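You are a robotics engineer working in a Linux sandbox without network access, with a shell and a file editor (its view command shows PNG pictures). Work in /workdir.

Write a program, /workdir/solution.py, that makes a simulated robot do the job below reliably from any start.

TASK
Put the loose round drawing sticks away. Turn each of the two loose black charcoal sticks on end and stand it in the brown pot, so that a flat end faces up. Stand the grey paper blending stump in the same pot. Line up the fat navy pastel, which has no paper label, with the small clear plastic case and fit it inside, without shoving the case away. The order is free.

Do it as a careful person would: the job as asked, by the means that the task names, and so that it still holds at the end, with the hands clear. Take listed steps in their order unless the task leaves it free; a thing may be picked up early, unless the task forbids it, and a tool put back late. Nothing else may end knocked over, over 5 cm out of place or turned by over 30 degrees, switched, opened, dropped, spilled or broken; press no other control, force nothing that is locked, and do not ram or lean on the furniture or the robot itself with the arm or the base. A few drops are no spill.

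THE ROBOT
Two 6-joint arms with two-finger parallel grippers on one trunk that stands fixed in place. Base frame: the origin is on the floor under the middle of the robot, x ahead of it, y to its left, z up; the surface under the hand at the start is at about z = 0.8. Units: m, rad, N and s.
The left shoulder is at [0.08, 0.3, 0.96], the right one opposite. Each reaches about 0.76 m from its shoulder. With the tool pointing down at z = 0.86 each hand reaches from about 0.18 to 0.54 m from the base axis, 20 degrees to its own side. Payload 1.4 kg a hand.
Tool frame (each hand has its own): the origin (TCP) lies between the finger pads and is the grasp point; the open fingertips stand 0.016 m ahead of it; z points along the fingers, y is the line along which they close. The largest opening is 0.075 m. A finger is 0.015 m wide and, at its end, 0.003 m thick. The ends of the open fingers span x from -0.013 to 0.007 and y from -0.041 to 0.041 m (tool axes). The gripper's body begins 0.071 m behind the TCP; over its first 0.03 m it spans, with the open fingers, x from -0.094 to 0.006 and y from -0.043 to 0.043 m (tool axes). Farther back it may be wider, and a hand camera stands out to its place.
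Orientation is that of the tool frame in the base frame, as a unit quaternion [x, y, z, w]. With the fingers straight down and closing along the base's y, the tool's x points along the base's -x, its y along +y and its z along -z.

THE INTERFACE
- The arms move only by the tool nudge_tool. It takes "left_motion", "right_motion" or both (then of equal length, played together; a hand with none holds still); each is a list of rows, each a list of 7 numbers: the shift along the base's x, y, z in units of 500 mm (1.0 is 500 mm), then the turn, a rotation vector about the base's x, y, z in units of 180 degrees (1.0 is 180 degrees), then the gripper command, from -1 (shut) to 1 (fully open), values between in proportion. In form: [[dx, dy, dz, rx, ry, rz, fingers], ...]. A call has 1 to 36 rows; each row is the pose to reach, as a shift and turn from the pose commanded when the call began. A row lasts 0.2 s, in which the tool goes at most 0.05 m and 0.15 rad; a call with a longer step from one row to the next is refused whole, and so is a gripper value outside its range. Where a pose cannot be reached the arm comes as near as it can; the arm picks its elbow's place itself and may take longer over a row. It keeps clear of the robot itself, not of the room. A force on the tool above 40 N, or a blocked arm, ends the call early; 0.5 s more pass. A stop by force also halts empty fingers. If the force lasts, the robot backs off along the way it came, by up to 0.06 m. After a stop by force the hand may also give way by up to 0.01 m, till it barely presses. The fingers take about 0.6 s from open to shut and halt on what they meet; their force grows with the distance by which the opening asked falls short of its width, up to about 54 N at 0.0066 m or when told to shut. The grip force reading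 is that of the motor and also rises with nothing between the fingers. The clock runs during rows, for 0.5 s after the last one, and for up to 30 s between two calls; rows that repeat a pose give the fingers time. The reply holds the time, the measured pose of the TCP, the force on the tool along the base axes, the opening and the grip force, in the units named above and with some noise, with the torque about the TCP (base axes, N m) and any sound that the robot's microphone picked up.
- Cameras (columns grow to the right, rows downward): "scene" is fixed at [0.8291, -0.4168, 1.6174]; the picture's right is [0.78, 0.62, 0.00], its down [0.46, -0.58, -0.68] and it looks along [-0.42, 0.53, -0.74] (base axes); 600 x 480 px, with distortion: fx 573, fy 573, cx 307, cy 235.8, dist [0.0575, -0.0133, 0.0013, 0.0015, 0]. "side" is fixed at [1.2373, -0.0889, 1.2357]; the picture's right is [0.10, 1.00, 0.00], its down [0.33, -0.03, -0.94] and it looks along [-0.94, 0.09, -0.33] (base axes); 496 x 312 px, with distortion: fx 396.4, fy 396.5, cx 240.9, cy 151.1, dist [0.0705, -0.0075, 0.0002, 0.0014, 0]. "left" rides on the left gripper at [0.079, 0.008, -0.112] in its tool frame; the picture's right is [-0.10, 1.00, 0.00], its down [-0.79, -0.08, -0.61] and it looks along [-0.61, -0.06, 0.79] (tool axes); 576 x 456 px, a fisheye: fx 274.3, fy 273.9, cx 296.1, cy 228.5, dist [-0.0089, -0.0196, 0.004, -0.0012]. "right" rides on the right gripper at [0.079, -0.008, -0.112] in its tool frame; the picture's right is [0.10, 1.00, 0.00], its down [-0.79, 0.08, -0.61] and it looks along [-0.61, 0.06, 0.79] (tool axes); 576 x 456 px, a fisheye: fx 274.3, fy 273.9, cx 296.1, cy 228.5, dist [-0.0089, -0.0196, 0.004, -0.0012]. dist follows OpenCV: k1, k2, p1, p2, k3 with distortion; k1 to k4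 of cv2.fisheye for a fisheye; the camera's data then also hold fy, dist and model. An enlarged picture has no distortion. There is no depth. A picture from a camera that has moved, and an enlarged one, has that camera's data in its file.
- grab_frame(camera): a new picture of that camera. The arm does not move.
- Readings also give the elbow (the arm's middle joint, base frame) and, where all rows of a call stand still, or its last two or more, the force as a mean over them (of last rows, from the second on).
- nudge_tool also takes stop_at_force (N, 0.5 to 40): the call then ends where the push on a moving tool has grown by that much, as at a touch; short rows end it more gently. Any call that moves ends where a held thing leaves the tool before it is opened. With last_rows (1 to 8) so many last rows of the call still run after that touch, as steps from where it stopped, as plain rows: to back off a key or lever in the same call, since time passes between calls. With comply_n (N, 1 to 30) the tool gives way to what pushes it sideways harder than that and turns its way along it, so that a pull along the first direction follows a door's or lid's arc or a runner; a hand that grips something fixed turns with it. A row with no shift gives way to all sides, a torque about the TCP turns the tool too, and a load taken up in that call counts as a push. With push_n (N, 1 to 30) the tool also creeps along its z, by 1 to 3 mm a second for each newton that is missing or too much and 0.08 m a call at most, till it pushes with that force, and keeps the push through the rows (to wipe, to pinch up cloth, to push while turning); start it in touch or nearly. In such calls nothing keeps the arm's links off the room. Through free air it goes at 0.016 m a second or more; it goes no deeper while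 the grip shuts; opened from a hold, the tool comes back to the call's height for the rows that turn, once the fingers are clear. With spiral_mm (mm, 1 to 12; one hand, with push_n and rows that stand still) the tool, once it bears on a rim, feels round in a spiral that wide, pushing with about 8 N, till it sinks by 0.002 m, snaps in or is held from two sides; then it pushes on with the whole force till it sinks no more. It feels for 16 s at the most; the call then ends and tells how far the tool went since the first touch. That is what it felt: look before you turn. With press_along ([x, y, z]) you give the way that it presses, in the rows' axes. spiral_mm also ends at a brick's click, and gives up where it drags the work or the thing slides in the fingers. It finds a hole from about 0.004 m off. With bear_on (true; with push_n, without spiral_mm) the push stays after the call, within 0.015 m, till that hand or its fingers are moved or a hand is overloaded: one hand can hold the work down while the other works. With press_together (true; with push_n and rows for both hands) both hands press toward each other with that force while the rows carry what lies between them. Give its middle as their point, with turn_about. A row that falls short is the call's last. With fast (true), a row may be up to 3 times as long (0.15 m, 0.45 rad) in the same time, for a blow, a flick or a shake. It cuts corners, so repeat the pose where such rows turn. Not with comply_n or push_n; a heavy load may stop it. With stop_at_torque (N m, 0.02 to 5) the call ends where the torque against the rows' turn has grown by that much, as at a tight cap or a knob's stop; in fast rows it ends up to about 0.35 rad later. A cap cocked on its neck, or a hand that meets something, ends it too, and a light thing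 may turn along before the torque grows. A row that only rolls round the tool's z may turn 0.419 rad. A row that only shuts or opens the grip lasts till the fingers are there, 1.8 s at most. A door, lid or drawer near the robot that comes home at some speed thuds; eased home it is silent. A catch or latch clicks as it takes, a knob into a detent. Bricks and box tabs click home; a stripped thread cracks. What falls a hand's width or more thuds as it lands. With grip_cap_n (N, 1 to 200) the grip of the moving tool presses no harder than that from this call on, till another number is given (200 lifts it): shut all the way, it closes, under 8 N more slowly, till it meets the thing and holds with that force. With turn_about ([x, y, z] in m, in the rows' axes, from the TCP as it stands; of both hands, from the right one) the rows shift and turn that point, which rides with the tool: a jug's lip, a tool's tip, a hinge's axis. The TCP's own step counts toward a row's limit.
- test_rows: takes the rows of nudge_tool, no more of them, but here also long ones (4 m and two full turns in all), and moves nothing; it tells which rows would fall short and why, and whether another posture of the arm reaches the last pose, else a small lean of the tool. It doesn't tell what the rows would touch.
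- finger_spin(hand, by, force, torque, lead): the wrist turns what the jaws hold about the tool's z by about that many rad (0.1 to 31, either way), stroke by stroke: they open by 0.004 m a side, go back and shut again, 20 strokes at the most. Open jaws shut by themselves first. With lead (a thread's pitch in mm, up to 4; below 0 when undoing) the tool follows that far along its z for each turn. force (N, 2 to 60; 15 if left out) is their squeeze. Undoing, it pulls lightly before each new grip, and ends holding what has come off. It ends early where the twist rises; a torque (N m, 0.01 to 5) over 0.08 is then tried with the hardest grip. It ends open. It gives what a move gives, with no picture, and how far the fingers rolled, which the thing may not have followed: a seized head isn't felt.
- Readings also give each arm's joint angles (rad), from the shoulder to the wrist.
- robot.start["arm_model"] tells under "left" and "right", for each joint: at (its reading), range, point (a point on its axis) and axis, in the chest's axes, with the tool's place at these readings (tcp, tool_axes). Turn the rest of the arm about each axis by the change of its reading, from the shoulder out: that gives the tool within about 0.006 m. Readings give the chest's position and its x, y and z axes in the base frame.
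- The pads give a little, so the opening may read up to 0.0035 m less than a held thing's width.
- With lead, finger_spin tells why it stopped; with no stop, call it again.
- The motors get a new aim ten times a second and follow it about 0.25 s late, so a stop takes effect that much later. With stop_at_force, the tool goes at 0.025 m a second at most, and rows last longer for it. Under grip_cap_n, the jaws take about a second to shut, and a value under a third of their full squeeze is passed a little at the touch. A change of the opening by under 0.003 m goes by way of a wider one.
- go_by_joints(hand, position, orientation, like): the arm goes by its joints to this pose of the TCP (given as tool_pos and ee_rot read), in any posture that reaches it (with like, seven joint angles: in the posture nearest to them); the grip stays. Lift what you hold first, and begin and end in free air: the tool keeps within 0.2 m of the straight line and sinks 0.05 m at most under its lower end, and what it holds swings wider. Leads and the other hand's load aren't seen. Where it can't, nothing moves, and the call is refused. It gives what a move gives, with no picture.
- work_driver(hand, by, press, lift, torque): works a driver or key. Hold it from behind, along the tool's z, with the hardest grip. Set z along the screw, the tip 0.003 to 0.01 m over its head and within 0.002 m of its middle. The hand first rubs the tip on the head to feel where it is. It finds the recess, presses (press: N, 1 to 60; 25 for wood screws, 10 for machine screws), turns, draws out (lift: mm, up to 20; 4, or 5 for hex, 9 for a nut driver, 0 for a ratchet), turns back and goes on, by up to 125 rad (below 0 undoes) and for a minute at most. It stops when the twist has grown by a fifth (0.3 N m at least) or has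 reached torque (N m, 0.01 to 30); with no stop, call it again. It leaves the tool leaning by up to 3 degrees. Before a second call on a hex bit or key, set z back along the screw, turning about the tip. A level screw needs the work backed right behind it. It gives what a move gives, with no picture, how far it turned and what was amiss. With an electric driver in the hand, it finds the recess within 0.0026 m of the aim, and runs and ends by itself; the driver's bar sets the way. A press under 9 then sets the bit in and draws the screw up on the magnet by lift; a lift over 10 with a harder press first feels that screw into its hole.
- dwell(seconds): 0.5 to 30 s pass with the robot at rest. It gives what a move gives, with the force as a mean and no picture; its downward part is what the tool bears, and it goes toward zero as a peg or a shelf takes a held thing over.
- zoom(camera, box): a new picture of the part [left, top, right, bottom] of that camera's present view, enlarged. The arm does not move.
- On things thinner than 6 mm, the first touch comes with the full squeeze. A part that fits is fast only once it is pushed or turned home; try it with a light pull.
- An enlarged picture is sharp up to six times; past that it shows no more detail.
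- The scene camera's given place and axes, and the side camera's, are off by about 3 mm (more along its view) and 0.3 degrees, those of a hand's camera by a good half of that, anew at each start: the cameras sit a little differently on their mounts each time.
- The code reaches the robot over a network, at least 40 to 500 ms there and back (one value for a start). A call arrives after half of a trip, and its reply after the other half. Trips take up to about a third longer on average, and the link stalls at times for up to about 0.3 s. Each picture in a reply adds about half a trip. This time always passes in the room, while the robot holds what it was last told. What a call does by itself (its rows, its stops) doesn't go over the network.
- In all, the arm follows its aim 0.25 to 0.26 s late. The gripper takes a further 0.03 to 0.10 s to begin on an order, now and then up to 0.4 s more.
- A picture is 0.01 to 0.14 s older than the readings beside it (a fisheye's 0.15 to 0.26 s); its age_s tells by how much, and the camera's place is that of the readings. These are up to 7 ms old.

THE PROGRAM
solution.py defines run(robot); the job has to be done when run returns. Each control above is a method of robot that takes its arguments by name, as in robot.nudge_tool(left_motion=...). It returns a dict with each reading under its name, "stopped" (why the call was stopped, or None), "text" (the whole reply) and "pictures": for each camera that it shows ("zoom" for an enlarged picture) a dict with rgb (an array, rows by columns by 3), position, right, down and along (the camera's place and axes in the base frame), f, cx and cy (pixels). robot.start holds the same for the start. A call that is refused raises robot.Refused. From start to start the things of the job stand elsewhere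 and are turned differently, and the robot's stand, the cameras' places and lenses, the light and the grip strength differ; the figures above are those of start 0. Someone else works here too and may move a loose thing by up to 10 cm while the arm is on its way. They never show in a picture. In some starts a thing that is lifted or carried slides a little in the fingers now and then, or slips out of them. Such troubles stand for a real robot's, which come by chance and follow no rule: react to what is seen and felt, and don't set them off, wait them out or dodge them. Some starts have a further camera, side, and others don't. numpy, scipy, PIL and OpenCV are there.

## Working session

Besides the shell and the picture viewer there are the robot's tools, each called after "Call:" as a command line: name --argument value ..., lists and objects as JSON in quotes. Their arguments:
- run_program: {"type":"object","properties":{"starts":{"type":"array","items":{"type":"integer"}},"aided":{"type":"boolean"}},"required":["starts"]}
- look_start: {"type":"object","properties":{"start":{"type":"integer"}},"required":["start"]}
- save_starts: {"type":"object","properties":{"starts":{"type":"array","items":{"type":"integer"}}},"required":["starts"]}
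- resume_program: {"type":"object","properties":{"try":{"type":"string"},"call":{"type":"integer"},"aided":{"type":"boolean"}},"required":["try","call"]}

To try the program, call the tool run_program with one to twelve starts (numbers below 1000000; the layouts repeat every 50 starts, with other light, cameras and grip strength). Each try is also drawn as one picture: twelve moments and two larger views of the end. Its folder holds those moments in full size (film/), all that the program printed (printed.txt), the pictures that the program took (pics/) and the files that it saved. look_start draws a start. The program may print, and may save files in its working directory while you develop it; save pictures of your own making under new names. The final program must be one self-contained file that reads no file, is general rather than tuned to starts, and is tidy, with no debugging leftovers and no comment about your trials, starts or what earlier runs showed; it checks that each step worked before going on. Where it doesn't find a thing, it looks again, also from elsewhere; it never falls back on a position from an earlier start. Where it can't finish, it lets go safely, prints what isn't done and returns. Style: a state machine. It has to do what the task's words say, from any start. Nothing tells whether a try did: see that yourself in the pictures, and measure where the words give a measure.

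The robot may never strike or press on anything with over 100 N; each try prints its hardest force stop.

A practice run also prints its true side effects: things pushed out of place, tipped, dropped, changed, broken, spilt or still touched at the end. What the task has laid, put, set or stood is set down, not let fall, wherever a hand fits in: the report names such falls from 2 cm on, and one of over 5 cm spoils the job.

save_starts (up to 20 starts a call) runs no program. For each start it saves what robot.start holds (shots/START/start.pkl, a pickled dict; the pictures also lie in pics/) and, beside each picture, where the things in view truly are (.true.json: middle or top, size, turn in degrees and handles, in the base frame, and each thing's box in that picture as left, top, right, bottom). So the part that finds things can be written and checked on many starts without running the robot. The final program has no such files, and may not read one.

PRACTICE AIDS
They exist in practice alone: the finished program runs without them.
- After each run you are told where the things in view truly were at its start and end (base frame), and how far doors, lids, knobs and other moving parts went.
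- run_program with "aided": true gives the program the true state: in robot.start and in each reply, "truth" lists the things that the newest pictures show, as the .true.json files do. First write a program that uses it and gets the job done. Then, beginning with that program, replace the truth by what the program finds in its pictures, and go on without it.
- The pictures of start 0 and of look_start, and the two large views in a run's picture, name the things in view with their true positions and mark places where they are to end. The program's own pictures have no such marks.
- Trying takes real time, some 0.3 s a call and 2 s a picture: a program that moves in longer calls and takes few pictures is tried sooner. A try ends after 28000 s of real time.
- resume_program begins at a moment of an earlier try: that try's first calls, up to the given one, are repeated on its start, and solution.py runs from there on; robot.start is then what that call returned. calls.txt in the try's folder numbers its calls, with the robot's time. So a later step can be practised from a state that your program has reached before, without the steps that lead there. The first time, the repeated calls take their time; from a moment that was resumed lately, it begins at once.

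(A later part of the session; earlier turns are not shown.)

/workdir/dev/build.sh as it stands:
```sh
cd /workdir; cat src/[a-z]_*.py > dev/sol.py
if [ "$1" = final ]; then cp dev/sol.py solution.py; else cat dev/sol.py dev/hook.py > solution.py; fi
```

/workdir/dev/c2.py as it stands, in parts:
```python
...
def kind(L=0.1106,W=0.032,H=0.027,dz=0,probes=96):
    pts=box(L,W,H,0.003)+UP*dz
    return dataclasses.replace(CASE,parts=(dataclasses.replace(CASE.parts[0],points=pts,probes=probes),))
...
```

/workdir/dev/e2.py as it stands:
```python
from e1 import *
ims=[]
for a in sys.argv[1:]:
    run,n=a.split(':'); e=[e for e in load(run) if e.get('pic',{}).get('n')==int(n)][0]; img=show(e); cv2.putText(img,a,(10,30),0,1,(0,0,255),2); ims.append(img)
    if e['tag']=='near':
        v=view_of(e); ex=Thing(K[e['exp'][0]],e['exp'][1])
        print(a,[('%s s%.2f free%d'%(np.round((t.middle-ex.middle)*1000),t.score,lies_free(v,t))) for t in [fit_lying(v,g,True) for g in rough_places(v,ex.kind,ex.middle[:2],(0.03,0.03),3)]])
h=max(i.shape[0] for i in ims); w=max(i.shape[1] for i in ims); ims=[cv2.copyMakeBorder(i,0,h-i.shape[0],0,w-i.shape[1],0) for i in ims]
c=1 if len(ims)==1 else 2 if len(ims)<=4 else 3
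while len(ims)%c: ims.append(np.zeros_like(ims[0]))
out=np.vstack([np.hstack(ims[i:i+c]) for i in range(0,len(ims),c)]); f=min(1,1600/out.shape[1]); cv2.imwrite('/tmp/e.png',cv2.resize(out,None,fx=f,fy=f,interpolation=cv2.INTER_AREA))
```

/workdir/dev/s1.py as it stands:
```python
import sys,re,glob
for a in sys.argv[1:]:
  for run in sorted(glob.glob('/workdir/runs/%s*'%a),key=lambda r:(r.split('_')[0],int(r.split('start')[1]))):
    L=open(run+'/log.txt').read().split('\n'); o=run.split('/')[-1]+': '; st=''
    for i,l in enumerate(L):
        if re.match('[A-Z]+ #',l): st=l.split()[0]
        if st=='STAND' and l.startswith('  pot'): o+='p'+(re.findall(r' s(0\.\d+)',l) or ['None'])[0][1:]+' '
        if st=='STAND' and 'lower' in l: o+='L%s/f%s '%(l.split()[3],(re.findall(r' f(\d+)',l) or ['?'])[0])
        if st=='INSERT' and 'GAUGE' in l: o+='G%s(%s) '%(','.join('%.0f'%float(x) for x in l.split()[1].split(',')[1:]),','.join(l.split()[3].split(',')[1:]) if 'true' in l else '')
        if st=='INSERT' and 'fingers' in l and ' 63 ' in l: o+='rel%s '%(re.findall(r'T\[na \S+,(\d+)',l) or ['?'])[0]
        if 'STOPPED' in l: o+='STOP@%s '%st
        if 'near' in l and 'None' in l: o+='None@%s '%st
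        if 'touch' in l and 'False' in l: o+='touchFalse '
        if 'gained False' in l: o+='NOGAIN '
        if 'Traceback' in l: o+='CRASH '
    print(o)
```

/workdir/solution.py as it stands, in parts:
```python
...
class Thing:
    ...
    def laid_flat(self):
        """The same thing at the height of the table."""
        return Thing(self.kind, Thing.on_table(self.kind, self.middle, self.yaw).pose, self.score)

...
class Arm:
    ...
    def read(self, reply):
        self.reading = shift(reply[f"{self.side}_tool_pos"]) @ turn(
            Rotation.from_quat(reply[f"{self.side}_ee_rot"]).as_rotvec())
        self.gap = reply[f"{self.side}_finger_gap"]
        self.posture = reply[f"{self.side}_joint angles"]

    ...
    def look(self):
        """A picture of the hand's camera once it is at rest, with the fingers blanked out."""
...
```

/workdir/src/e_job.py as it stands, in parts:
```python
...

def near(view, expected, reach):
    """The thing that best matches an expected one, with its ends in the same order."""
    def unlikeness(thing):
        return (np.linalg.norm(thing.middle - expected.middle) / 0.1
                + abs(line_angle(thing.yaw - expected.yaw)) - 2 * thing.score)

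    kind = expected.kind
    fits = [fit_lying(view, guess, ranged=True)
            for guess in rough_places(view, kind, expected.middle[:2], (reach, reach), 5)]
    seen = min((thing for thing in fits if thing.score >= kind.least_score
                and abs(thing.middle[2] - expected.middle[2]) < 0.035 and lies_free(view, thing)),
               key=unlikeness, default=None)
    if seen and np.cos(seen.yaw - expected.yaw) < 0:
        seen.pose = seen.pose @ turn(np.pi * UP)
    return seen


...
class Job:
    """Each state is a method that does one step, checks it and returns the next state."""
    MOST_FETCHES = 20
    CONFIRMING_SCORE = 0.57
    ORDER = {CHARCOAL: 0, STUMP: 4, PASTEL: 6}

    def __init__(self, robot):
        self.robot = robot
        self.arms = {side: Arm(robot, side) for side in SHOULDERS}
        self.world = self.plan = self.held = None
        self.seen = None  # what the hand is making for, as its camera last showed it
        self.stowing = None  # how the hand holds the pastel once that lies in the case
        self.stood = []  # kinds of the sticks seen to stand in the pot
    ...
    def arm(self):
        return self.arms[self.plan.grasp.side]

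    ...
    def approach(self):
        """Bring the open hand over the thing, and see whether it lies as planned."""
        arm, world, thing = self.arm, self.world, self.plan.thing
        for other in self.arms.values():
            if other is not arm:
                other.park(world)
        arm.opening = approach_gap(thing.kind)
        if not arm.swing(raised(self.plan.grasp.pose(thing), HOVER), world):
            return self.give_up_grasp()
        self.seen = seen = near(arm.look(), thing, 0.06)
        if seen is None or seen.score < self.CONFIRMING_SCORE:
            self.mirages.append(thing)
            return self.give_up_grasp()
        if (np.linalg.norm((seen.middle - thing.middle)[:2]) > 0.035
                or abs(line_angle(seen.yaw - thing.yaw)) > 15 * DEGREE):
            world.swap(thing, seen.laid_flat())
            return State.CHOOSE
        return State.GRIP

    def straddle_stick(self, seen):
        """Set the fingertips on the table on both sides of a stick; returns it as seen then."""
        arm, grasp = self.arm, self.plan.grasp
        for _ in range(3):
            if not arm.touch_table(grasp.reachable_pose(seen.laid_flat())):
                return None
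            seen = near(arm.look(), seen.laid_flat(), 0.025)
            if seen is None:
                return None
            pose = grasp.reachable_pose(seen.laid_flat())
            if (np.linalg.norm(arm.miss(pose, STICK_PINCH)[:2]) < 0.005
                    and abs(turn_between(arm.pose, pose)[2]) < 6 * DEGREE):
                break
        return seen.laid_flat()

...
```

Call:
run_program --starts '[36,37,40,41,42,44,46,47,48,49,11,19]' --aided true

```text
start 36: the program ran to its end; ended at 274 s after 154 calls; force stops 0; side effects: none; picture: runs/020_start36/film.png
truly, at the start (base frame, m): charcoal stick middle [0.472, 0.035, 0.805], turned 95.0 degrees; brush water pot middle [0.67, -0.002, 0.842], turned -178.0 degrees; charcoal stick middle [0.392, 0.154, 0.805], turned 132.0 degrees; paper blending stump middle [0.28, 0.042, 0.807], turned 87.0 degrees; fat pastel middle [0.317, -0.118, 0.811], turned -13.0 degrees; clear case top [0.442, -0.155, 0.804], turned 95.0 degrees; clear pastel case middle [0.442, -0.155, 0.813], turned 95.0 degrees; blue working pastel middle [0.594, 0.299, 0.812], turned -7.0 degrees; pastel dish middle [0.6, 0.28, 0.807], turned -94.0 degrees; green working pastel middle [0.594, 0.227, 0.812], turned -7.0 degrees; red working pastel middle [0.606, 0.335, 0.812], turned -1.0 degrees; yellow working pastel middle [0.606, 0.263, 0.812], turned -1.0 degrees; square pastel middle [0.56, -0.501, 0.815], turned -90.0 degrees; square pastel middle [0.58, -0.5, 0.815], turned -90.0 degrees; square pastel middle [0.56, -0.548, 0.815], turned -89.0 degrees; sanguine pastel pencil middle [0.64, 0.47, 0.804], turned -2.0 degrees
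truly, at the end (base frame, m): charcoal stick middle [0.659, 0.009, 0.86], turned 0.0 degrees; brush water pot middle [0.67, -0.002, 0.842], turned -178.0 degrees; charcoal stick middle [0.692, -0.01, 0.865], turned 140.0 degrees; paper blending stump middle [0.682, -0.02, 0.873], turned -55.0 degrees; fat pastel middle [0.439, -0.154, 0.815], turned -84.0 degrees; clear case top [0.44, -0.155, 0.804], turned 95.0 degrees; square pastel middle [0.56, -0.454, 0.815], turned -90.0 degrees; square pastel middle [0.56, -0.501, 0.815], turned -90.0 degrees; square pastel middle [0.56, -0.548, 0.815], turned -89.0 degrees; square pastel middle [0.58, -0.454, 0.815], turned -89.0 degrees; square pastel middle [0.58, -0.5, 0.815], turned -90.0 degrees; square pastel middle [0.56, -0.594, 0.815], turned -90.0 degrees; square pastel middle [0.58, -0.548, 0.814], turned -90.0 degrees; clear pastel case middle [0.44, -0.155, 0.813], turned 95.0 degrees; square pastel middle [0.6, -0.453, 0.815], turned -90.0 degrees; square pastel middle [0.6, -0.5, 0.815], turned -90.0 degrees
Everything is put away.
ap gr st ap gr st ap gr st ap gr al in t=269

start 37: the program ran to its end; ended at 297 s after 148 calls; force stops 0; side effects: none; picture: runs/020_start37/film.png
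truly, at the start (base frame, m): charcoal stick middle [0.447, 0.041, 0.805], turned -119.0 degrees; brush water pot middle [0.649, 0.027, 0.842], turned -92.0 degrees; charcoal stick middle [0.431, 0.199, 0.805], turned 130.0 degrees; paper blending stump middle [0.426, -0.054, 0.807], turned 2.0 degrees; fat pastel middle [0.289, -0.093, 0.811], turned -41.0 degrees; clear case top [0.409, -0.269, 0.804], turned 113.0 degrees; clear pastel case middle [0.409, -0.269, 0.813], turned 113.0 degrees; blue working pastel middle [0.594, 0.249, 0.812], turned -7.0 degrees; red working pastel middle [0.606, 0.285, 0.812], turned -1.0 degrees; pastel dish middle [0.6, 0.23, 0.807], turned -94.0 degrees; yellow working pastel middle [0.606, 0.213, 0.812], turned -1.0 degrees; green working pastel middle [0.594, 0.177, 0.812], turned -7.0 degrees; square pastel middle [0.56, -0.504, 0.815], turned -90.0 degrees; sanguine pastel pencil middle [0.64, 0.42, 0.804], turned -2.0 degrees; square pastel middle [0.58, -0.504, 0.815], turned -89.0 degrees; indigo pastel pencil middle [0.64, 0.455, 0.804], turned 2.0 degrees
truly, at the end (base frame, m): charcoal stick middle [0.67, 0.025, 0.863], turned -132.0 degrees; brush water pot middle [0.649, 0.027, 0.842], turned -92.0 degrees; charcoal stick middle [0.638, 0.012, 0.863], turned 78.0 degrees; paper blending stump middle [0.667, 0.04, 0.873], turned 47.0 degrees; fat pastel middle [0.409, -0.271, 0.815], turned -67.0 degrees; clear case top [0.41, -0.269, 0.804], turned 113.0 degrees; clear pastel case middle [0.41, -0.269, 0.813], turned 113.0 degrees; square pastel middle [0.56, -0.504, 0.815], turned -90.0 degrees; square pastel middle [0.56, -0.551, 0.815], turned -90.0 degrees; square pastel middle [0.58, -0.504, 0.815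], turned -89.0 degrees; square pastel middle [0.56, -0.598, 0.815], turned -89.0 degrees; square pastel middle [0.6, -0.503, 0.815], turned -90.0 degrees; square pastel middle [0.56, -0.644, 0.815], turned -90.0 degrees; square pastel middle [0.58, -0.598, 0.814], turned -90.0 degrees; square pastel middle [0.58, -0.645, 0.814], turned -90.0 degrees; square pastel middle [0.6, -0.597, 0.815], turned -89.0 degrees
Everything is put away.
ap gr st ap gr st ap gr al in ap gr la ap gr st t=292

start 40: the program ran to its end; ended at 386 s after 200 calls; force stops 0; side effects: none; picture: runs/020_start40/film.png
truly, at the start (base frame, m): charcoal stick middle [0.54, 0.156, 0.805], turned 93.0 degrees; brush water pot middle [0.785, 0.153, 0.842], turned -88.0 degrees; charcoal stick middle [0.429, 0.03, 0.805], turned -173.0 degrees; paper blending stump middle [0.335, 0.209, 0.807], turned 60.0 degrees; fat pastel middle [0.361, -0.094, 0.811], turned 17.0 degrees; clear case top [0.489, -0.223, 0.804], turned 22.0 degrees; clear pastel case middle [0.489, -0.223, 0.813], turned 22.0 degrees; blue working pastel middle [0.644, 0.299, 0.812], turned -7.0 degrees; square pastel middle [0.61, -0.454, 0.815], turned -90.0 degrees; pastel dish middle [0.65, 0.28, 0.807], turned -94.0 degrees; green working pastel middle [0.644, 0.227, 0.812], turned -7.0 degrees; red working pastel middle [0.656, 0.335, 0.812], turned -1.0 degrees; yellow working pastel middle [0.656, 0.263, 0.812], turned -1.0 degrees; square pastel middle [0.63, -0.454, 0.815], turned -89.0 degrees; square pastel middle [0.61, -0.501, 0.815], turned -90.0 degrees; square pastel middle [0.65, -0.453, 0.815], turned -90.0 degrees
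truly, at the end (base frame, m): charcoal stick middle [0.784, 0.175, 0.864], turned 86.0 degrees; brush water pot middle [0.785, 0.153, 0.842], turned -88.0 degrees; charcoal stick middle [0.781, 0.135, 0.862], turned 127.0 degrees; paper blending stump middle [0.772, 0.155, 0.866], turned -22.0 degrees; fat pastel middle [0.491, -0.224, 0.815], turned 22.0 degrees; clear case top [0.489, -0.224, 0.804], turned 22.0 degrees; clear pastel case middle [0.489, -0.224, 0.813], turned 22.0 degrees; square pastel middle [0.61, -0.454, 0.815], turned -90.0 degrees; square pastel middle [0.61, -0.501, 0.815], turned -90.0 degrees; square pastel middle [0.61, -0.548, 0.815], turned -89.0 degrees; square pastel middle [0.63, -0.454, 0.815], turned -89.0 degrees; square pastel middle [0.63, -0.5, 0.815], turned -90.0 degrees; square pastel middle [0.61, -0.594, 0.815], turned -90.0 degrees; square pastel middle [0.63, -0.548, 0.814], turned -90.0 degrees; square pastel middle [0.65, -0.453, 0.815], turned -90.0 degrees; square pastel middle [0.61, -0.642, 0.815], turned -90.0 degrees
Everything is put away.
ap gr st ap gr st la ap gr la ap gr st ap gr st ap gr al in t=382

start 41: the program ran to its end; ended at 272 s after 138 calls; force stops 0; side effects: none; picture: runs/020_start41/film.png
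truly, at the start (base frame, m): charcoal stick middle [0.486, 0.092, 0.805], turned -22.0 degrees; brush water pot middle [0.587, -0.055, 0.842], turned 178.0 degrees; charcoal stick middle [0.404, 0.044, 0.805], turned 91.0 degrees; paper blending stump middle [0.326, 0.201, 0.807], turned -33.0 degrees; fat pastel middle [0.321, -0.017, 0.811], turned -47.0 degrees; clear case top [0.348, -0.206, 0.804], turned 14.0 degrees; clear pastel case middle [0.348, -0.206, 0.813], turned 14.0 degrees; blue working pastel middle [0.594, 0.299, 0.812], turned -7.0 degrees; pastel dish middle [0.6, 0.28, 0.807], turned -94.0 degrees; green working pastel middle [0.594, 0.227, 0.812], turned -7.0 degrees; red working pastel middle [0.606, 0.335, 0.812], turned -1.0 degrees; yellow working pastel middle [0.606, 0.263, 0.812], turned -1.0 degrees; square pastel middle [0.56, -0.454, 0.815], turned -90.0 degrees; square pastel middle [0.56, -0.501, 0.815], turned -90.0 degrees; square pastel middle [0.58, -0.5, 0.815], turned -90.0 degrees; square pastel middle [0.6, -0.5, 0.815], turned -90.0 degrees
truly, at the end (base frame, m): charcoal stick middle [0.595, -0.075, 0.863], turned 168.0 degrees; brush water pot middle [0.587, -0.055, 0.842], turned 178.0 degrees; charcoal stick middle [0.599, -0.042, 0.861], turned -84.0 degrees; paper blending stump middle [0.595, -0.063, 0.876], turned -16.0 degrees; fat pastel middle [0.347, -0.206, 0.815], turned -166.0 degrees; clear case top [0.348, -0.206, 0.804], turned 14.0 degrees; clear pastel case middle [0.348, -0.206, 0.813], turned 14.0 degrees; square pastel middle [0.56, -0.454, 0.815], turned -90.0 degrees; square pastel middle [0.56, -0.501, 0.815], turned -90.0 degrees; square pastel middle [0.56, -0.548, 0.815], turned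 -89.0 degrees; square pastel middle [0.58, -0.454, 0.815], turned -89.0 degrees; square pastel middle [0.58, -0.5, 0.815], turned -90.0 degrees; square pastel middle [0.56, -0.594, 0.815], turned -90.0 degrees; square pastel middle [0.58, -0.548, 0.814], turned -90.0 degrees; square pastel middle [0.6, -0.453, 0.815], turned -90.0 degrees; square pastel middle [0.6, -0.5, 0.815], turned -90.0 degrees
Everything is put away.
ap gr st ap gr st ap gr st ap gr al in t=268

start 42: the program ran to its end; ended at 334 s after 146 calls; force stops 0; side effects: none; picture: runs/020_start42/film.png
truly, at the start (base frame, m): charcoal stick middle [0.462, 0.021, 0.805], turned 18.0 degrees; brush water pot middle [0.678, 0.072, 0.842], turned 130.0 degrees; charcoal stick middle [0.44, 0.127, 0.805], turned 129.0 degrees; paper blending stump middle [0.305, -0.029, 0.807], turned 171.0 degrees; fat pastel middle [0.438, -0.194, 0.811], turned 34.0 degrees; clear case top [0.47, -0.061, 0.804], turned 176.0 degrees; blue working pastel middle [0.594, 0.249, 0.812], turned -7.0 degrees; red working pastel middle [0.606, 0.285, 0.812], turned -1.0 degrees; pastel dish middle [0.6, 0.23, 0.807], turned -94.0 degrees; yellow working pastel middle [0.606, 0.213, 0.812], turned -1.0 degrees; green working pastel middle [0.594, 0.177, 0.812], turned -7.0 degrees; clear pastel case middle [0.47, -0.061, 0.813], turned 176.0 degrees; square pastel middle [0.56, -0.504, 0.815], turned -90.0 degrees; sanguine pastel pencil middle [0.64, 0.42, 0.804], turned -2.0 degrees; square pastel middle [0.58, -0.504, 0.815], turned -89.0 degrees; square pastel middle [0.6, -0.503, 0.815], turned -90.0 degrees
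truly, at the end (base frame, m): charcoal stick middle [0.696, 0.078, 0.863], turned -137.0 degrees; brush water pot middle [0.678, 0.072, 0.842], turned 130.0 degrees; charcoal stick middle [0.685, 0.06, 0.86], turned 157.0 degrees; paper blending stump middle [0.657, 0.08, 0.873], turned -3.0 degrees; fat pastel middle [0.472, -0.06, 0.815], turned 177.0 degrees; clear case top [0.47, -0.061, 0.804], turned 176.0 degrees; square pastel middle [0.56, -0.504, 0.815], turned -90.0 degrees; square pastel middle [0.56, -0.551, 0.815], turned -90.0 degrees; square pastel middle [0.58, -0.504, 0.815], turned -89.0 degrees; square pastel middle [0.56, -0.598, 0.815], turned -89.0 degrees; square pastel middle [0.58, -0.55, 0.815], turned -90.0 degrees; square pastel middle [0.6, -0.503, 0.815], turned -90.0 degrees; square pastel middle [0.58, -0.598, 0.814], turned -90.0 degrees; square pastel middle [0.56, -0.644, 0.815], turned -90.0 degrees; square pastel middle [0.6, -0.55, 0.815], turned -90.0 degrees; square pastel middle [0.62, -0.503, 0.815], turned -90.0 degrees
Everything is put away.
ap gr st ap gr st ap gr al in ap gr st t=329

start 44: the program ran to its end; ended at 278 s after 141 calls; force stops 0; side effects: none; picture: runs/020_start44/film.png
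truly, at the start (base frame, m): charcoal stick middle [0.6, 0.06, 0.805], turned -90.0 degrees; brush water pot middle [0.7, -0.036, 0.842], turned -93.0 degrees; charcoal stick middle [0.538, 0.1, 0.805], turned -74.0 degrees; paper blending stump middle [0.428, 0.155, 0.807], turned 128.0 degrees; fat pastel middle [0.532, -0.097, 0.811], turned 129.0 degrees; clear case top [0.557, -0.216, 0.804], turned 14.0 degrees; clear pastel case middle [0.557, -0.216, 0.813], turned 14.0 degrees; blue working pastel middle [0.694, 0.249, 0.812], turned -7.0 degrees; red working pastel middle [0.706, 0.285, 0.812], turned -1.0 degrees; pastel dish middle [0.7, 0.23, 0.807], turned -94.0 degrees; yellow working pastel middle [0.706, 0.213, 0.812], turned -1.0 degrees; green working pastel middle [0.694, 0.177, 0.812], turned -7.0 degrees; sanguine pastel pencil middle [0.74, 0.42, 0.804], turned -2.0 degrees; square pastel middle [0.66, -0.551, 0.815], turned -90.0 degrees; indigo pastel pencil middle [0.74, 0.455, 0.804], turned 2.0 degrees; square pastel middle [0.68, -0.55, 0.815], turned -90.0 degrees
truly, at the end (base frame, m): charcoal stick middle [0.719, -0.031, 0.862], turned -112.0 degrees; brush water pot middle [0.7, -0.036, 0.842], turned -93.0 degrees; charcoal stick middle [0.696, -0.058, 0.865], turned 110.0 degrees; paper blending stump middle [0.711, -0.017, 0.873], turned -114.0 degrees; fat pastel middle [0.558, -0.218, 0.815], turned 14.0 degrees; clear case top [0.557, -0.216, 0.804], turned 14.0 degrees; clear pastel case middle [0.557, -0.216, 0.813], turned 14.0 degrees
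Everything is put away.
ap gr st ap gr st ap gr al in ap gr st t=273

start 46: the program ran to its end; ended at 334 s after 161 calls; force stops 0; side effects: none; picture: runs/020_start46/film.png
truly, at the start (base frame, m): charcoal stick middle [0.55, 0.06, 0.805], turned -90.0 degrees; brush water pot middle [0.684, 0.066, 0.842], turned 119.0 degrees; charcoal stick middle [0.472, 0.048, 0.805], turned 51.0 degrees; paper blending stump middle [0.351, 0.097, 0.807], turned -80.0 degrees; fat pastel middle [0.383, -0.229, 0.811], turned 68.0 degrees; clear case top [0.487, -0.151, 0.804], turned 114.0 degrees; clear pastel case middle [0.487, -0.151, 0.813], turned 114.0 degrees; blue working pastel middle [0.644, 0.249, 0.812], turned -7.0 degrees; red working pastel middle [0.656, 0.285, 0.812], turned -1.0 degrees; pastel dish middle [0.65, 0.23, 0.807], turned -94.0 degrees; yellow working pastel middle [0.656, 0.213, 0.812], turned -1.0 degrees; green working pastel middle [0.644, 0.177, 0.812], turned -7.0 degrees; square pastel middle [0.61, -0.504, 0.815], turned -90.0 degrees; square pastel middle [0.63, -0.504, 0.815], turned -89.0 degrees; sanguine pastel pencil middle [0.69, 0.42, 0.804], turned -2.0 degrees; square pastel middle [0.65, -0.503, 0.815], turned -90.0 degrees
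truly, at the end (base frame, m): charcoal stick middle [0.704, 0.082, 0.866], turned -115.0 degrees; brush water pot middle [0.684, 0.066, 0.842], turned 119.0 degrees; charcoal stick middle [0.68, 0.051, 0.86], turned -67.0 degrees; paper blending stump middle [0.673, 0.085, 0.873], turned 131.0 degrees; fat pastel middle [0.484, -0.148, 0.815], turned 116.0 degrees; clear case top [0.487, -0.151, 0.804], turned 116.0 degrees; square pastel middle [0.61, -0.504, 0.815], turned -90.0 degrees; square pastel middle [0.61, -0.551, 0.815], turned -90.0 degrees; square pastel middle [0.63, -0.504, 0.815], turned -89.0 degrees; square pastel middle [0.61, -0.598, 0.815], turned -89.0 degrees; clear pastel case middle [0.487, -0.151, 0.813], turned 116.0 degrees; square pastel middle [0.63, -0.55, 0.815], turned -90.0 degrees
Everything is put away.
ap gr st ap gr ap gr st ap gr st ap gr al in t=328

start 47: the program ran to its end; ended at 272 s after 149 calls; force stops 0; side effects: none; picture: runs/020_start47/film.png
truly, at the start (base frame, m): charcoal stick middle [0.5, 0.11, 0.805], turned -90.0 degrees; brush water pot middle [0.61, 0.011, 0.842], turned -125.0 degrees; charcoal stick middle [0.445, -0.01, 0.805], turned 163.0 degrees; paper blending stump middle [0.349, -0.003, 0.807], turned 78.0 degrees; fat pastel middle [0.284, 0.064, 0.811], turned -161.0 degrees; clear case top [0.357, -0.152, 0.804], turned -74.0 degrees; clear pastel case middle [0.357, -0.152, 0.813], turned -74.0 degrees; blue working pastel middle [0.594, 0.299, 0.812], turned -7.0 degrees; pastel dish middle [0.6, 0.28, 0.807], turned -94.0 degrees; green working pastel middle [0.594, 0.227, 0.812], turned -7.0 degrees; yellow working pastel middle [0.606, 0.263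, 0.812], turned -1.0 degrees; red working pastel middle [0.606, 0.335, 0.812], turned -1.0 degrees; square pastel middle [0.56, -0.454, 0.815], turned -90.0 degrees; square pastel middle [0.58, -0.454, 0.815], turned -89.0 degrees; square pastel middle [0.6, -0.453, 0.815], turned -90.0 degrees; square pastel middle [0.56, -0.501, 0.815], turned -90.0 degrees
truly, at the end (base frame, m): charcoal stick middle [0.63, 0.0, 0.865], turned 172.0 degrees; brush water pot middle [0.61, 0.011, 0.842], turned -125.0 degrees; charcoal stick middle [0.601, 0.002, 0.86], turned -105.0 degrees; paper blending stump middle [0.633, 0.013, 0.874], turned -13.0 degrees; fat pastel middle [0.356, -0.151, 0.815], turned 108.0 degrees; clear case top [0.355, -0.152, 0.804], turned -72.0 degrees; square pastel middle [0.56, -0.454, 0.815], turned -90.0 degrees; square pastel middle [0.56, -0.501, 0.815], turned -90.0 degrees; clear pastel case middle [0.355, -0.152, 0.813], turned -72.0 degrees; square pastel middle [0.56, -0.548, 0.815], turned -89.0 degrees; square pastel middle [0.58, -0.454, 0.815], turned -89.0 degrees; square pastel middle [0.58, -0.5, 0.815], turned -90.0 degrees; square pastel middle [0.56, -0.594, 0.815], turned -90.0 degrees; square pastel middle [0.58, -0.548, 0.814], turned -90.0 degrees; square pastel middle [0.6, -0.453, 0.815], turned -90.0 degrees; square pastel middle [0.56, -0.642, 0.815], turned -90.0 degrees
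Everything is put away.
ap gr st ap gr st ap gr st ap gr al in t=268

start 48: the program ran to its end; ended at 390 s after 168 calls; force stops 0; side effects: none; picture: runs/020_start48/film.png
truly, at the start (base frame, m): charcoal stick middle [0.575, 0.024, 0.805], turned 98.0 degrees; brush water pot middle [0.728, 0.036, 0.842], turned 32.0 degrees; charcoal stick middle [0.528, 0.066, 0.805], turned -87.0 degrees; paper blending stump middle [0.436, 0.151, 0.807], turned 134.0 degrees; fat pastel middle [0.472, 0.011, 0.811], turned 29.0 degrees; clear case top [0.428, -0.137, 0.804], turned -116.0 degrees; clear pastel case middle [0.428, -0.137, 0.813], turned -116.0 degrees; blue working pastel middle [0.694, 0.299, 0.812], turned -7.0 degrees; square pastel middle [0.66, -0.454, 0.815], turned -90.0 degrees; green working pastel middle [0.694, 0.227, 0.812], turned -7.0 degrees; pastel dish middle [0.7, 0.28, 0.807], turned -94.0 degrees; yellow working pastel middle [0.706, 0.263, 0.812], turned -1.0 degrees; red working pastel middle [0.706, 0.335, 0.812], turned -1.0 degrees; square pastel middle [0.68, -0.454, 0.815], turned -89.0 degrees; square pastel middle [0.66, -0.501, 0.815], turned -90.0 degrees; square pastel middle [0.7, -0.453, 0.815], turned -90.0 degrees
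truly, at the end (base frame, m): charcoal stick middle [0.729, 0.014, 0.865], turned -89.0 degrees; brush water pot middle [0.728, 0.036, 0.842], turned 32.0 degrees; charcoal stick middle [0.747, 0.04, 0.862], turned -116.0 degrees; paper blending stump middle [0.738, 0.055, 0.872], turned -128.0 degrees; fat pastel middle [0.429, -0.135, 0.815], turned 63.0 degrees; clear case top [0.428, -0.137, 0.804], turned -116.0 degrees; clear pastel case middle [0.428, -0.137, 0.813], turned -116.0 degrees
Everything is put away.
ap gr st ap gr st ap gr al in ap gr st t=383

start 49: the program ran to its end; ended at 266 s after 136 calls; force stops 0; side effects: none; picture: runs/020_start49/film.png
truly, at the start (base frame, m): charcoal stick middle [0.55, 0.16, 0.805], turned -90.0 degrees; brush water pot middle [0.655, 0.179, 0.842], turned 5.0 degrees; charcoal stick middle [0.48, 0.135, 0.805], turned -106.0 degrees; paper blending stump middle [0.373, 0.081, 0.807], turned -134.0 degrees; fat pastel middle [0.504, -0.001, 0.811], turned 111.0 degrees; clear case top [0.373, -0.093, 0.804], turned -4.0 degrees; clear pastel case middle [0.373, -0.093, 0.813], turned -4.0 degrees; square pastel middle [0.61, -0.404, 0.815], turned -90.0 degrees; green working pastel middle [0.644, 0.277, 0.812], turned -7.0 degrees; blue working pastel middle [0.644, 0.349, 0.812], turned -7.0 degrees; square pastel middle [0.63, -0.404, 0.815], turned -89.0 degrees; pastel dish middle [0.65, 0.33, 0.807], turned -94.0 degrees; yellow working pastel middle [0.656, 0.313, 0.812], turned -1.0 degrees; square pastel middle [0.61, -0.451, 0.815], turned -90.0 degrees; red working pastel middle [0.656, 0.385, 0.812], turned -1.0 degrees; square pastel middle [0.65, -0.403,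 0.815], turned -90.0 degrees
truly, at the end (base frame, m): charcoal stick middle [0.677, 0.176, 0.863], turned -131.0 degrees; brush water pot middle [0.655, 0.179, 0.842], turned 5.0 degrees; charcoal stick middle [0.646, 0.162, 0.861], turned 113.0 degrees; paper blending stump middle [0.668, 0.165, 0.87], turned -41.0 degrees; fat pastel middle [0.373, -0.093, 0.815], turned 175.0 degrees; clear case top [0.373, -0.093, 0.804], turned -4.0 degrees; square pastel middle [0.61, -0.451, 0.815], turned -90.0 degrees; square pastel middle [0.61, -0.498, 0.815], turned -89.0 degrees; square pastel middle [0.61, -0.404, 0.815], turned -90.0 degrees; square pastel middle [0.61, -0.544, 0.815], turned -90.0 degrees; clear pastel case middle [0.373, -0.093, 0.813], turned -4.0 degrees; square pastel middle [0.63, -0.45, 0.815], turned -90.0 degrees; square pastel middle [0.61, -0.592, 0.815], turned -90.0 degrees; square pastel middle [0.63, -0.498, 0.814], turned -90.0 degrees; square pastel middle [0.63, -0.404, 0.815], turned -89.0 degrees; square pastel middle [0.63, -0.545, 0.814], turned -90.0 degrees
Everything is put away.
ap gr st ap gr st ap gr st ap gr al in t=261

start 11: the program ran to its end; ended at 383 s after 179 calls; force stops 0; side effects: none; picture: runs/020_start11/film.png
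truly, at the start (base frame, m): charcoal stick middle [0.52, 0.101, 0.805], turned -122.0 degrees; brush water pot middle [0.723, 0.083, 0.842], turned 93.0 degrees; charcoal stick middle [0.348, 0.167, 0.805], turned 171.0 degrees; paper blending stump middle [0.386, 0.302, 0.807], turned 120.0 degrees; fat pastel middle [0.521, -0.01, 0.811], turned -140.0 degrees; clear case top [0.395, -0.138, 0.804], turned 59.0 degrees; clear pastel case middle [0.395, -0.138, 0.813], turned 59.0 degrees; square pastel middle [0.61, -0.404, 0.815], turned -90.0 degrees; green working pastel middle [0.644, 0.277, 0.812], turned -7.0 degrees; blue working pastel middle [0.644, 0.349, 0.812], turned -7.0 degrees; square pastel middle [0.63, -0.404, 0.815], turned -89.0 degrees; pastel dish middle [0.65, 0.33, 0.807], turned -94.0 degrees; yellow working pastel middle [0.656, 0.313, 0.812], turned -1.0 degrees; square pastel middle [0.61, -0.451, 0.815], turned -90.0 degrees; red working pastel middle [0.656, 0.385, 0.812], turned -1.0 degrees; square pastel middle [0.63, -0.45, 0.815], turned -90.0 degrees
truly, at the end (base frame, m): charcoal stick middle [0.744, 0.094, 0.865], turned 59.0 degrees; brush water pot middle [0.723, 0.083, 0.842], turned 93.0 degrees; charcoal stick middle [0.738, 0.076, 0.861], turned 129.0 degrees; paper blending stump middle [0.733, 0.087, 0.868], turned 180.0 degrees; fat pastel middle [0.392, -0.129, 0.815], turned -121.0 degrees; clear case top [0.391, -0.134, 0.804], turned 59.0 degrees; clear pastel case middle [0.391, -0.134, 0.813], turned 59.0 degrees; square pastel middle [0.61, -0.451, 0.815], turned -90.0 degrees; square pastel middle [0.61, -0.498, 0.815], turned -89.0 degrees; square pastel middle [0.61, -0.404, 0.815], turned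 -90.0 degrees; square pastel middle [0.63, -0.45, 0.815], turned -90.0 degrees; square pastel middle [0.63, -0.498, 0.814], turned -90.0 degrees; square pastel middle [0.63, -0.404, 0.815], turned -89.0 degrees
Everything is put away.
ap gr st ap gr st ap gr st ap gr al in t=376

start 19: the program ran to its end; ended at 311 s after 151 calls; force stops 0; side effects: none; picture: runs/020_start19/film.png
truly, at the start (base frame, m): charcoal stick middle [0.573, 0.12, 0.805], turned 84.0 degrees; brush water pot middle [0.684, 0.036, 0.842], turned -116.0 degrees; charcoal stick middle [0.508, 0.168, 0.805], turned 71.0 degrees; paper blending stump middle [0.428, 0.037, 0.807], turned 22.0 degrees; fat pastel middle [0.441, -0.206, 0.811], turned 19.0 degrees; clear case top [0.503, -0.08, 0.804], turned -41.0 degrees; clear pastel case middle [0.503, -0.08, 0.813], turned -41.0 degrees; blue working pastel middle [0.694, 0.299, 0.812], turned -7.0 degrees; green working pastel middle [0.694, 0.227, 0.812], turned -7.0 degrees; pastel dish middle [0.7, 0.28, 0.807], turned -94.0 degrees; red working pastel middle [0.706, 0.335, 0.812], turned -1.0 degrees; yellow working pastel middle [0.706, 0.263, 0.812], turned -1.0 degrees; square pastel middle [0.66, -0.501, 0.815], turned -90.0 degrees; square pastel middle [0.68, -0.5, 0.815], turned -90.0 degrees; square pastel middle [0.66, -0.548, 0.815], turned -89.0 degrees; square pastel middle [0.68, -0.548, 0.814], turned -90.0 degrees
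truly, at the end (base frame, m): charcoal stick middle [0.681, 0.015, 0.864], turned -70.0 degrees; brush water pot middle [0.684, 0.036, 0.842], turned -116.0 degrees; charcoal stick middle [0.707, 0.045, 0.866], turned 18.0 degrees; paper blending stump middle [0.705, 0.03, 0.872], turned 168.0 degrees; fat pastel middle [0.5, -0.081, 0.815], turned 140.0 degrees; clear case top [0.502, -0.081, 0.804], turned -40.0 degrees
Everything is put away.
ap gr st ap gr st ap gr st ap gr al in t=306
```

```bash
cd /workdir; python3 dev/s1.py 020; awk '/^STAND/{n++} n==2' runs/020_start40/log.txt | cut -c1-200 | head -14; for s in 46; do grep -B6 -A2 'near.*None' runs/020_start$s/log.txt | cut -c1-150; done
```

```text
020_start11: p.74 L-0.8/f811 p.54 L-0.2/f804 p.60 L-0.9/f807 rel833 
020_start19: p.81 L0.8/f812 p.69 L1.3/f806 p.69 L-0.8/f804 rel832 
020_start36: p.89 L-2.8/f804 p.87 L1.6/f804 p.67 L-2.0/f807 rel829 
020_start37: p.86 L1.9/f805 p.83 L1.1/f804 rel830 p.83 L1.6/f803 
020_start40: p.75 L-2.3/f804 p.70 p.70 L1.6/f804 p.69 L-6.7/f803 rel827 
020_start41: p.67 L5.3/f804 p.85 L1.1/f811 p.61 L1.8/f803 rel827 
020_start42: p.73 L1.5/f808 p.85 L-0.8/f805 rel831 p.89 L3.4/f803 
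020_start44: p.79 L0.7/f804 p.69 L-0.8/f804 rel826 p.87 L-0.9/f804 
020_start46: p.84 L1.6/f811 None@GRIP p.82 L1.6/f806 p.67 L0.7/f804 rel831 
020_start47: p.74 L1.0/f804 p.88 L1.7/f804 p.57 L-0.9/f803 rel831 
020_start48: p.84 L2.0/f804 p.73 L2.9/f804 rel830 p.89 L0.2/f803 
020_start49: p.85 L1.6/f815 p.81 L0.7/f807 p.85 L0.1/f807 rel827 
STAND #52 t=100
  held #54 36.6,0.0,22.4 -> 31.3,-0.4,33.2 b19->37 s0.63  true-in-tool 28,1,39 wt18  T[bl 333,212,836 y61 t45 f805]
  swing #55 l True to 666,239,1024 miss 2.4,2.2,-9.1 gap13.2
  held #57 31.3,-0.4,33.2 -> 30.9,-0.4,32.9 b37->37 s0.58  true-in-tool 25,0,27 wt82  T[bl 671,239,996 y-88 t94 f922]
  pot #57 po 785,150,821 y0 s0.70 d -3,-9,-22 tilt [ 5.1 -1.3]  T[po 785,153,842 y-88 t0]
LAY #57 t=109
  swing #58 l True to 361,254,862 miss 1.3,-0.1,-0.5 gap13.2
  touch #61 True misread 7.1 miss -1.1,1.0,-0.3
  fingers #62 38 gap 37.9 at 362,253,814  T[bl 341,217,807 y61 t39 f797] T[po 785,153,842 y-88 t0] =>  T[bl 341,217,807 y61 t39 f797] T[po 785,153,842 y-88 t0]
SURVEY #63 t=124
  swing #64 l True to 220,470,950 miss -1.8,-0.9,-6.5 gap37.9
  spot po po 788,159,842 y0 s0.81
  spot ch ch 433,34,805 y7 s0.90
  spot bl bl 344,222,807 y61 s0.88
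  plan ch 476,42,805 y51 s0.88 left b22 r0 cost 0.0 
APPROACH #45 t=86
  swing #47 l True to 443,3,862 miss -1.0,-0.3,-2.0 gap33.9
  near #49 ch 475,39,816 y48 s0.89 d -0.4,-3.8,11.0  T[ch 472,48,805 y51 t0 f800]
GRIP #49 t=105
  touch #52 True misread 4.6 miss 0.0,0.5,-0.3
  near #54 None d   T[ch 472,48,805 y51 t0 f800]
SURVEY #54 t=112
  swing #57 l True to 220,470,950 miss -1.2,0.6,-5.7 gap37.8
```

View /workdir/runs/020_start40/film.png

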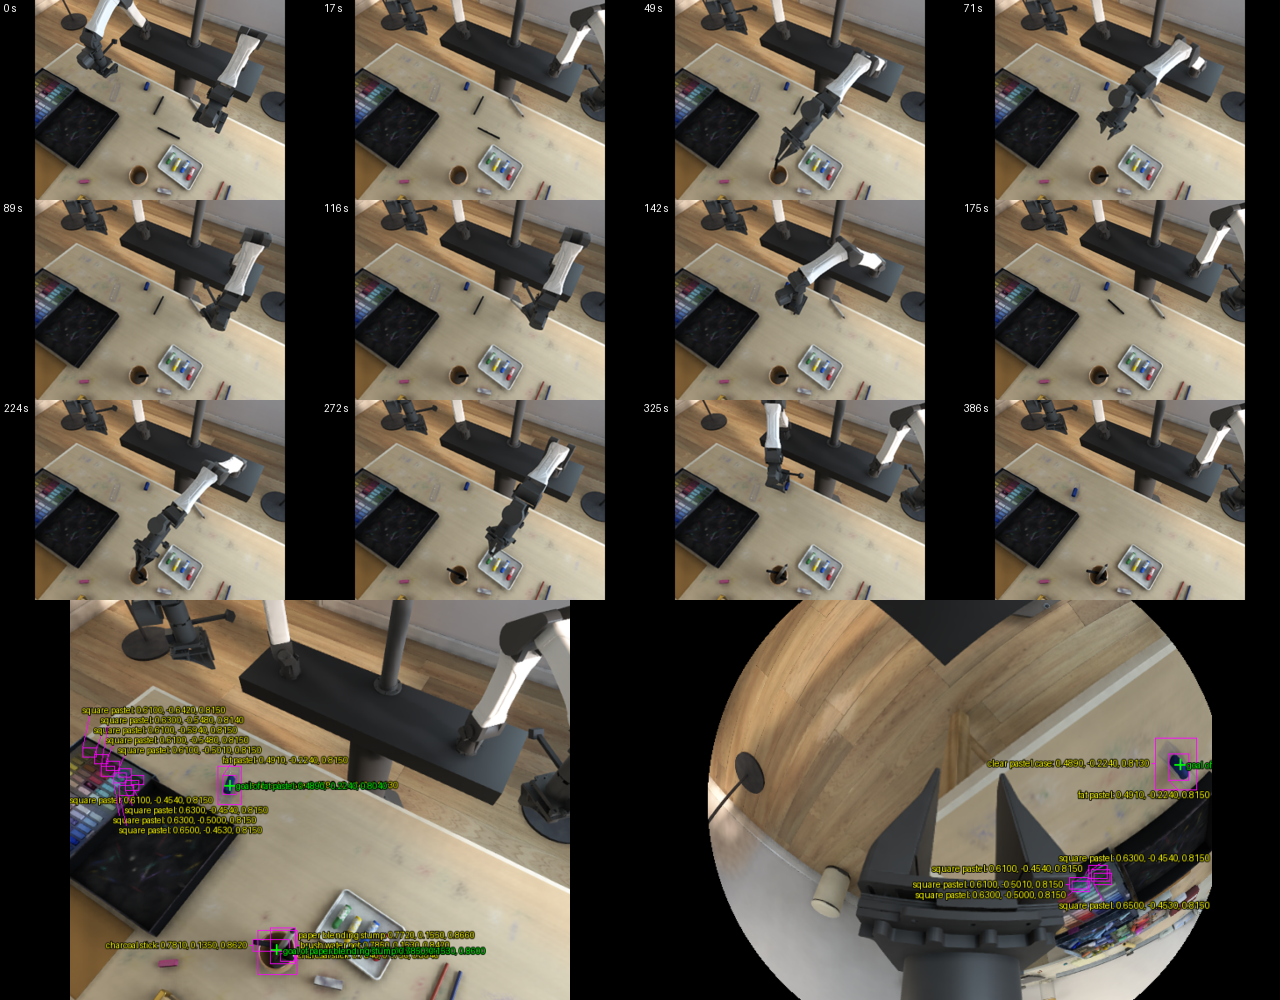

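```bash
cd /workdir/dev; python3 n1.py 020_start46:54; python3 e2.py 020_start46:54 020_start46:49
```

```text
020_start46:54
   [-0. -0.  7.] s0.52 all 0.61 [0.89 0.32] suits 1.00 L [-2.3  -1.47 -1.04] B [0.15 0.24 0.3 ] 108
   [2. 3. 0.] s0.51 all 0.57 [0.84 0.31] suits 1.00 L [-2.22 -1.47 -1.08] B [0.15 0.23 0.29] 99
   [-1.  0.  6.] s0.52 all 0.60 [0.89 0.32] suits 1.00 L [-2.28 -1.48 -1.06] B [0.16 0.24 0.3 ] 107
   [3. 1. 3.] s0.49 all 0.49 [0.53 0.45] suits 1.00 L [-2.29 -1.53 -1.  ] B [-0.01  0.19  0.27] 104
   [-2. -3. 12.] s0.53 all 0.58 [0.83 0.33] suits 1.00 L [-2.07 -1.08 -0.86] B [-0.01  0.22  0.29] 114
020_start46:54 ['[ 3.  5. -2.] s0.51 free1', '[-2. -3. 12.] s0.51 free1', '[-0. -0.  6.] s0.52 free1']
020_start46:49 ['[-0. -4. 11.] s0.89 free1', '[-0. -4. 11.] s0.89 free1', '[-0. -4. 11.] s0.88 free1']
```

View /tmp/e.png

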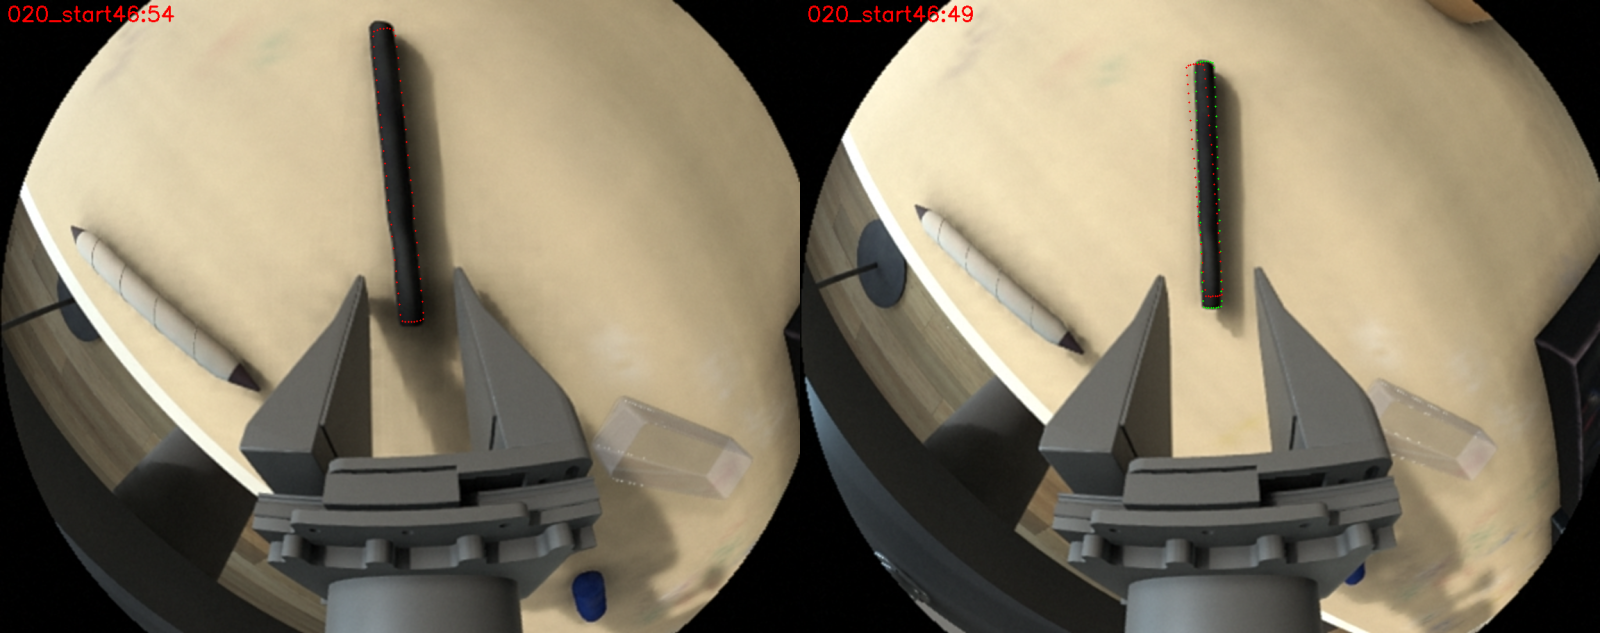

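```bash
cd /workdir; python3 - <<'E'
p='src/e_job.py'; s=open(p).read()
s=s.replace('''def near(view, expected, reach):
    """The thing that best matches an expected one, with its ends in the same order."""''','''def near(view, expected, reach, margin=0.0):
    """The thing that best matches an expected one, with its ends in the same order.
    Its score has to pass the least one of its kind by the margin."""''')
s=s.replace("if thing.score >= kind.least_score\n","if thing.score >= kind.least_score + margin\n")
s=s.replace("        if seen is None or seen.score < self.CONFIRMING_SCORE:\n","        if seen is None:\n")
s=s.replace("    CONFIRMING_SCORE = 0.57\n","")
s=s.replace("near(arm.look(), thing, 0.06)","near(arm.look(), thing, 0.06, margin=0.055)")
s=s.replace("near(arm.look(), seen.laid_flat(), 0.025)","near(arm.look(), seen.laid_flat(), 0.025, margin=-0.1)  # in the hand's shade")
open(p,'w').write(s)
E
sh dev/build.sh final; awk 'length>100{print FILENAME":"FNR": "length}' solution.py; python3 - <<'E'
import ast,re
src=open('/workdir/solution.py').read(); t=ast.parse(src)
names=[n.name for n in ast.walk(t) if isinstance(n,(ast.FunctionDef,ast.ClassDef))]+[x.id for n in t.body if isinstance(n,ast.Assign) for x in ast.walk(n.targets[0]) if isinstance(x,ast.Name)]
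print([n for n in names if len(re.findall(r'\b%s\b'%n,src))<2])
for f in ast.walk(t):
    if isinstance(f,ast.FunctionDef):
        st={x.id for x in ast.walk(f) if isinstance(x,ast.Name) and isinstance(x.ctx,ast.Store)}|{a.arg for a in f.args.args}
        ld={x.id for x in ast.walk(f) if isinstance(x,ast.Name) and isinstance(x.ctx,ast.Load)}
        if st-ld-{'_','self'}: print(f.name,st-ld-{'_','self'})
E
grep -n 'open(\|truth\|print(' solution.py; wc -l solution.py
```

```text
['run', 'choose', 'approach', 'align', 'insert', 'relocate', 'finish']
1521:        print("Not done: " + "; ".join(undone) if undone else "Everything is put away.")
1528 solution.py
```

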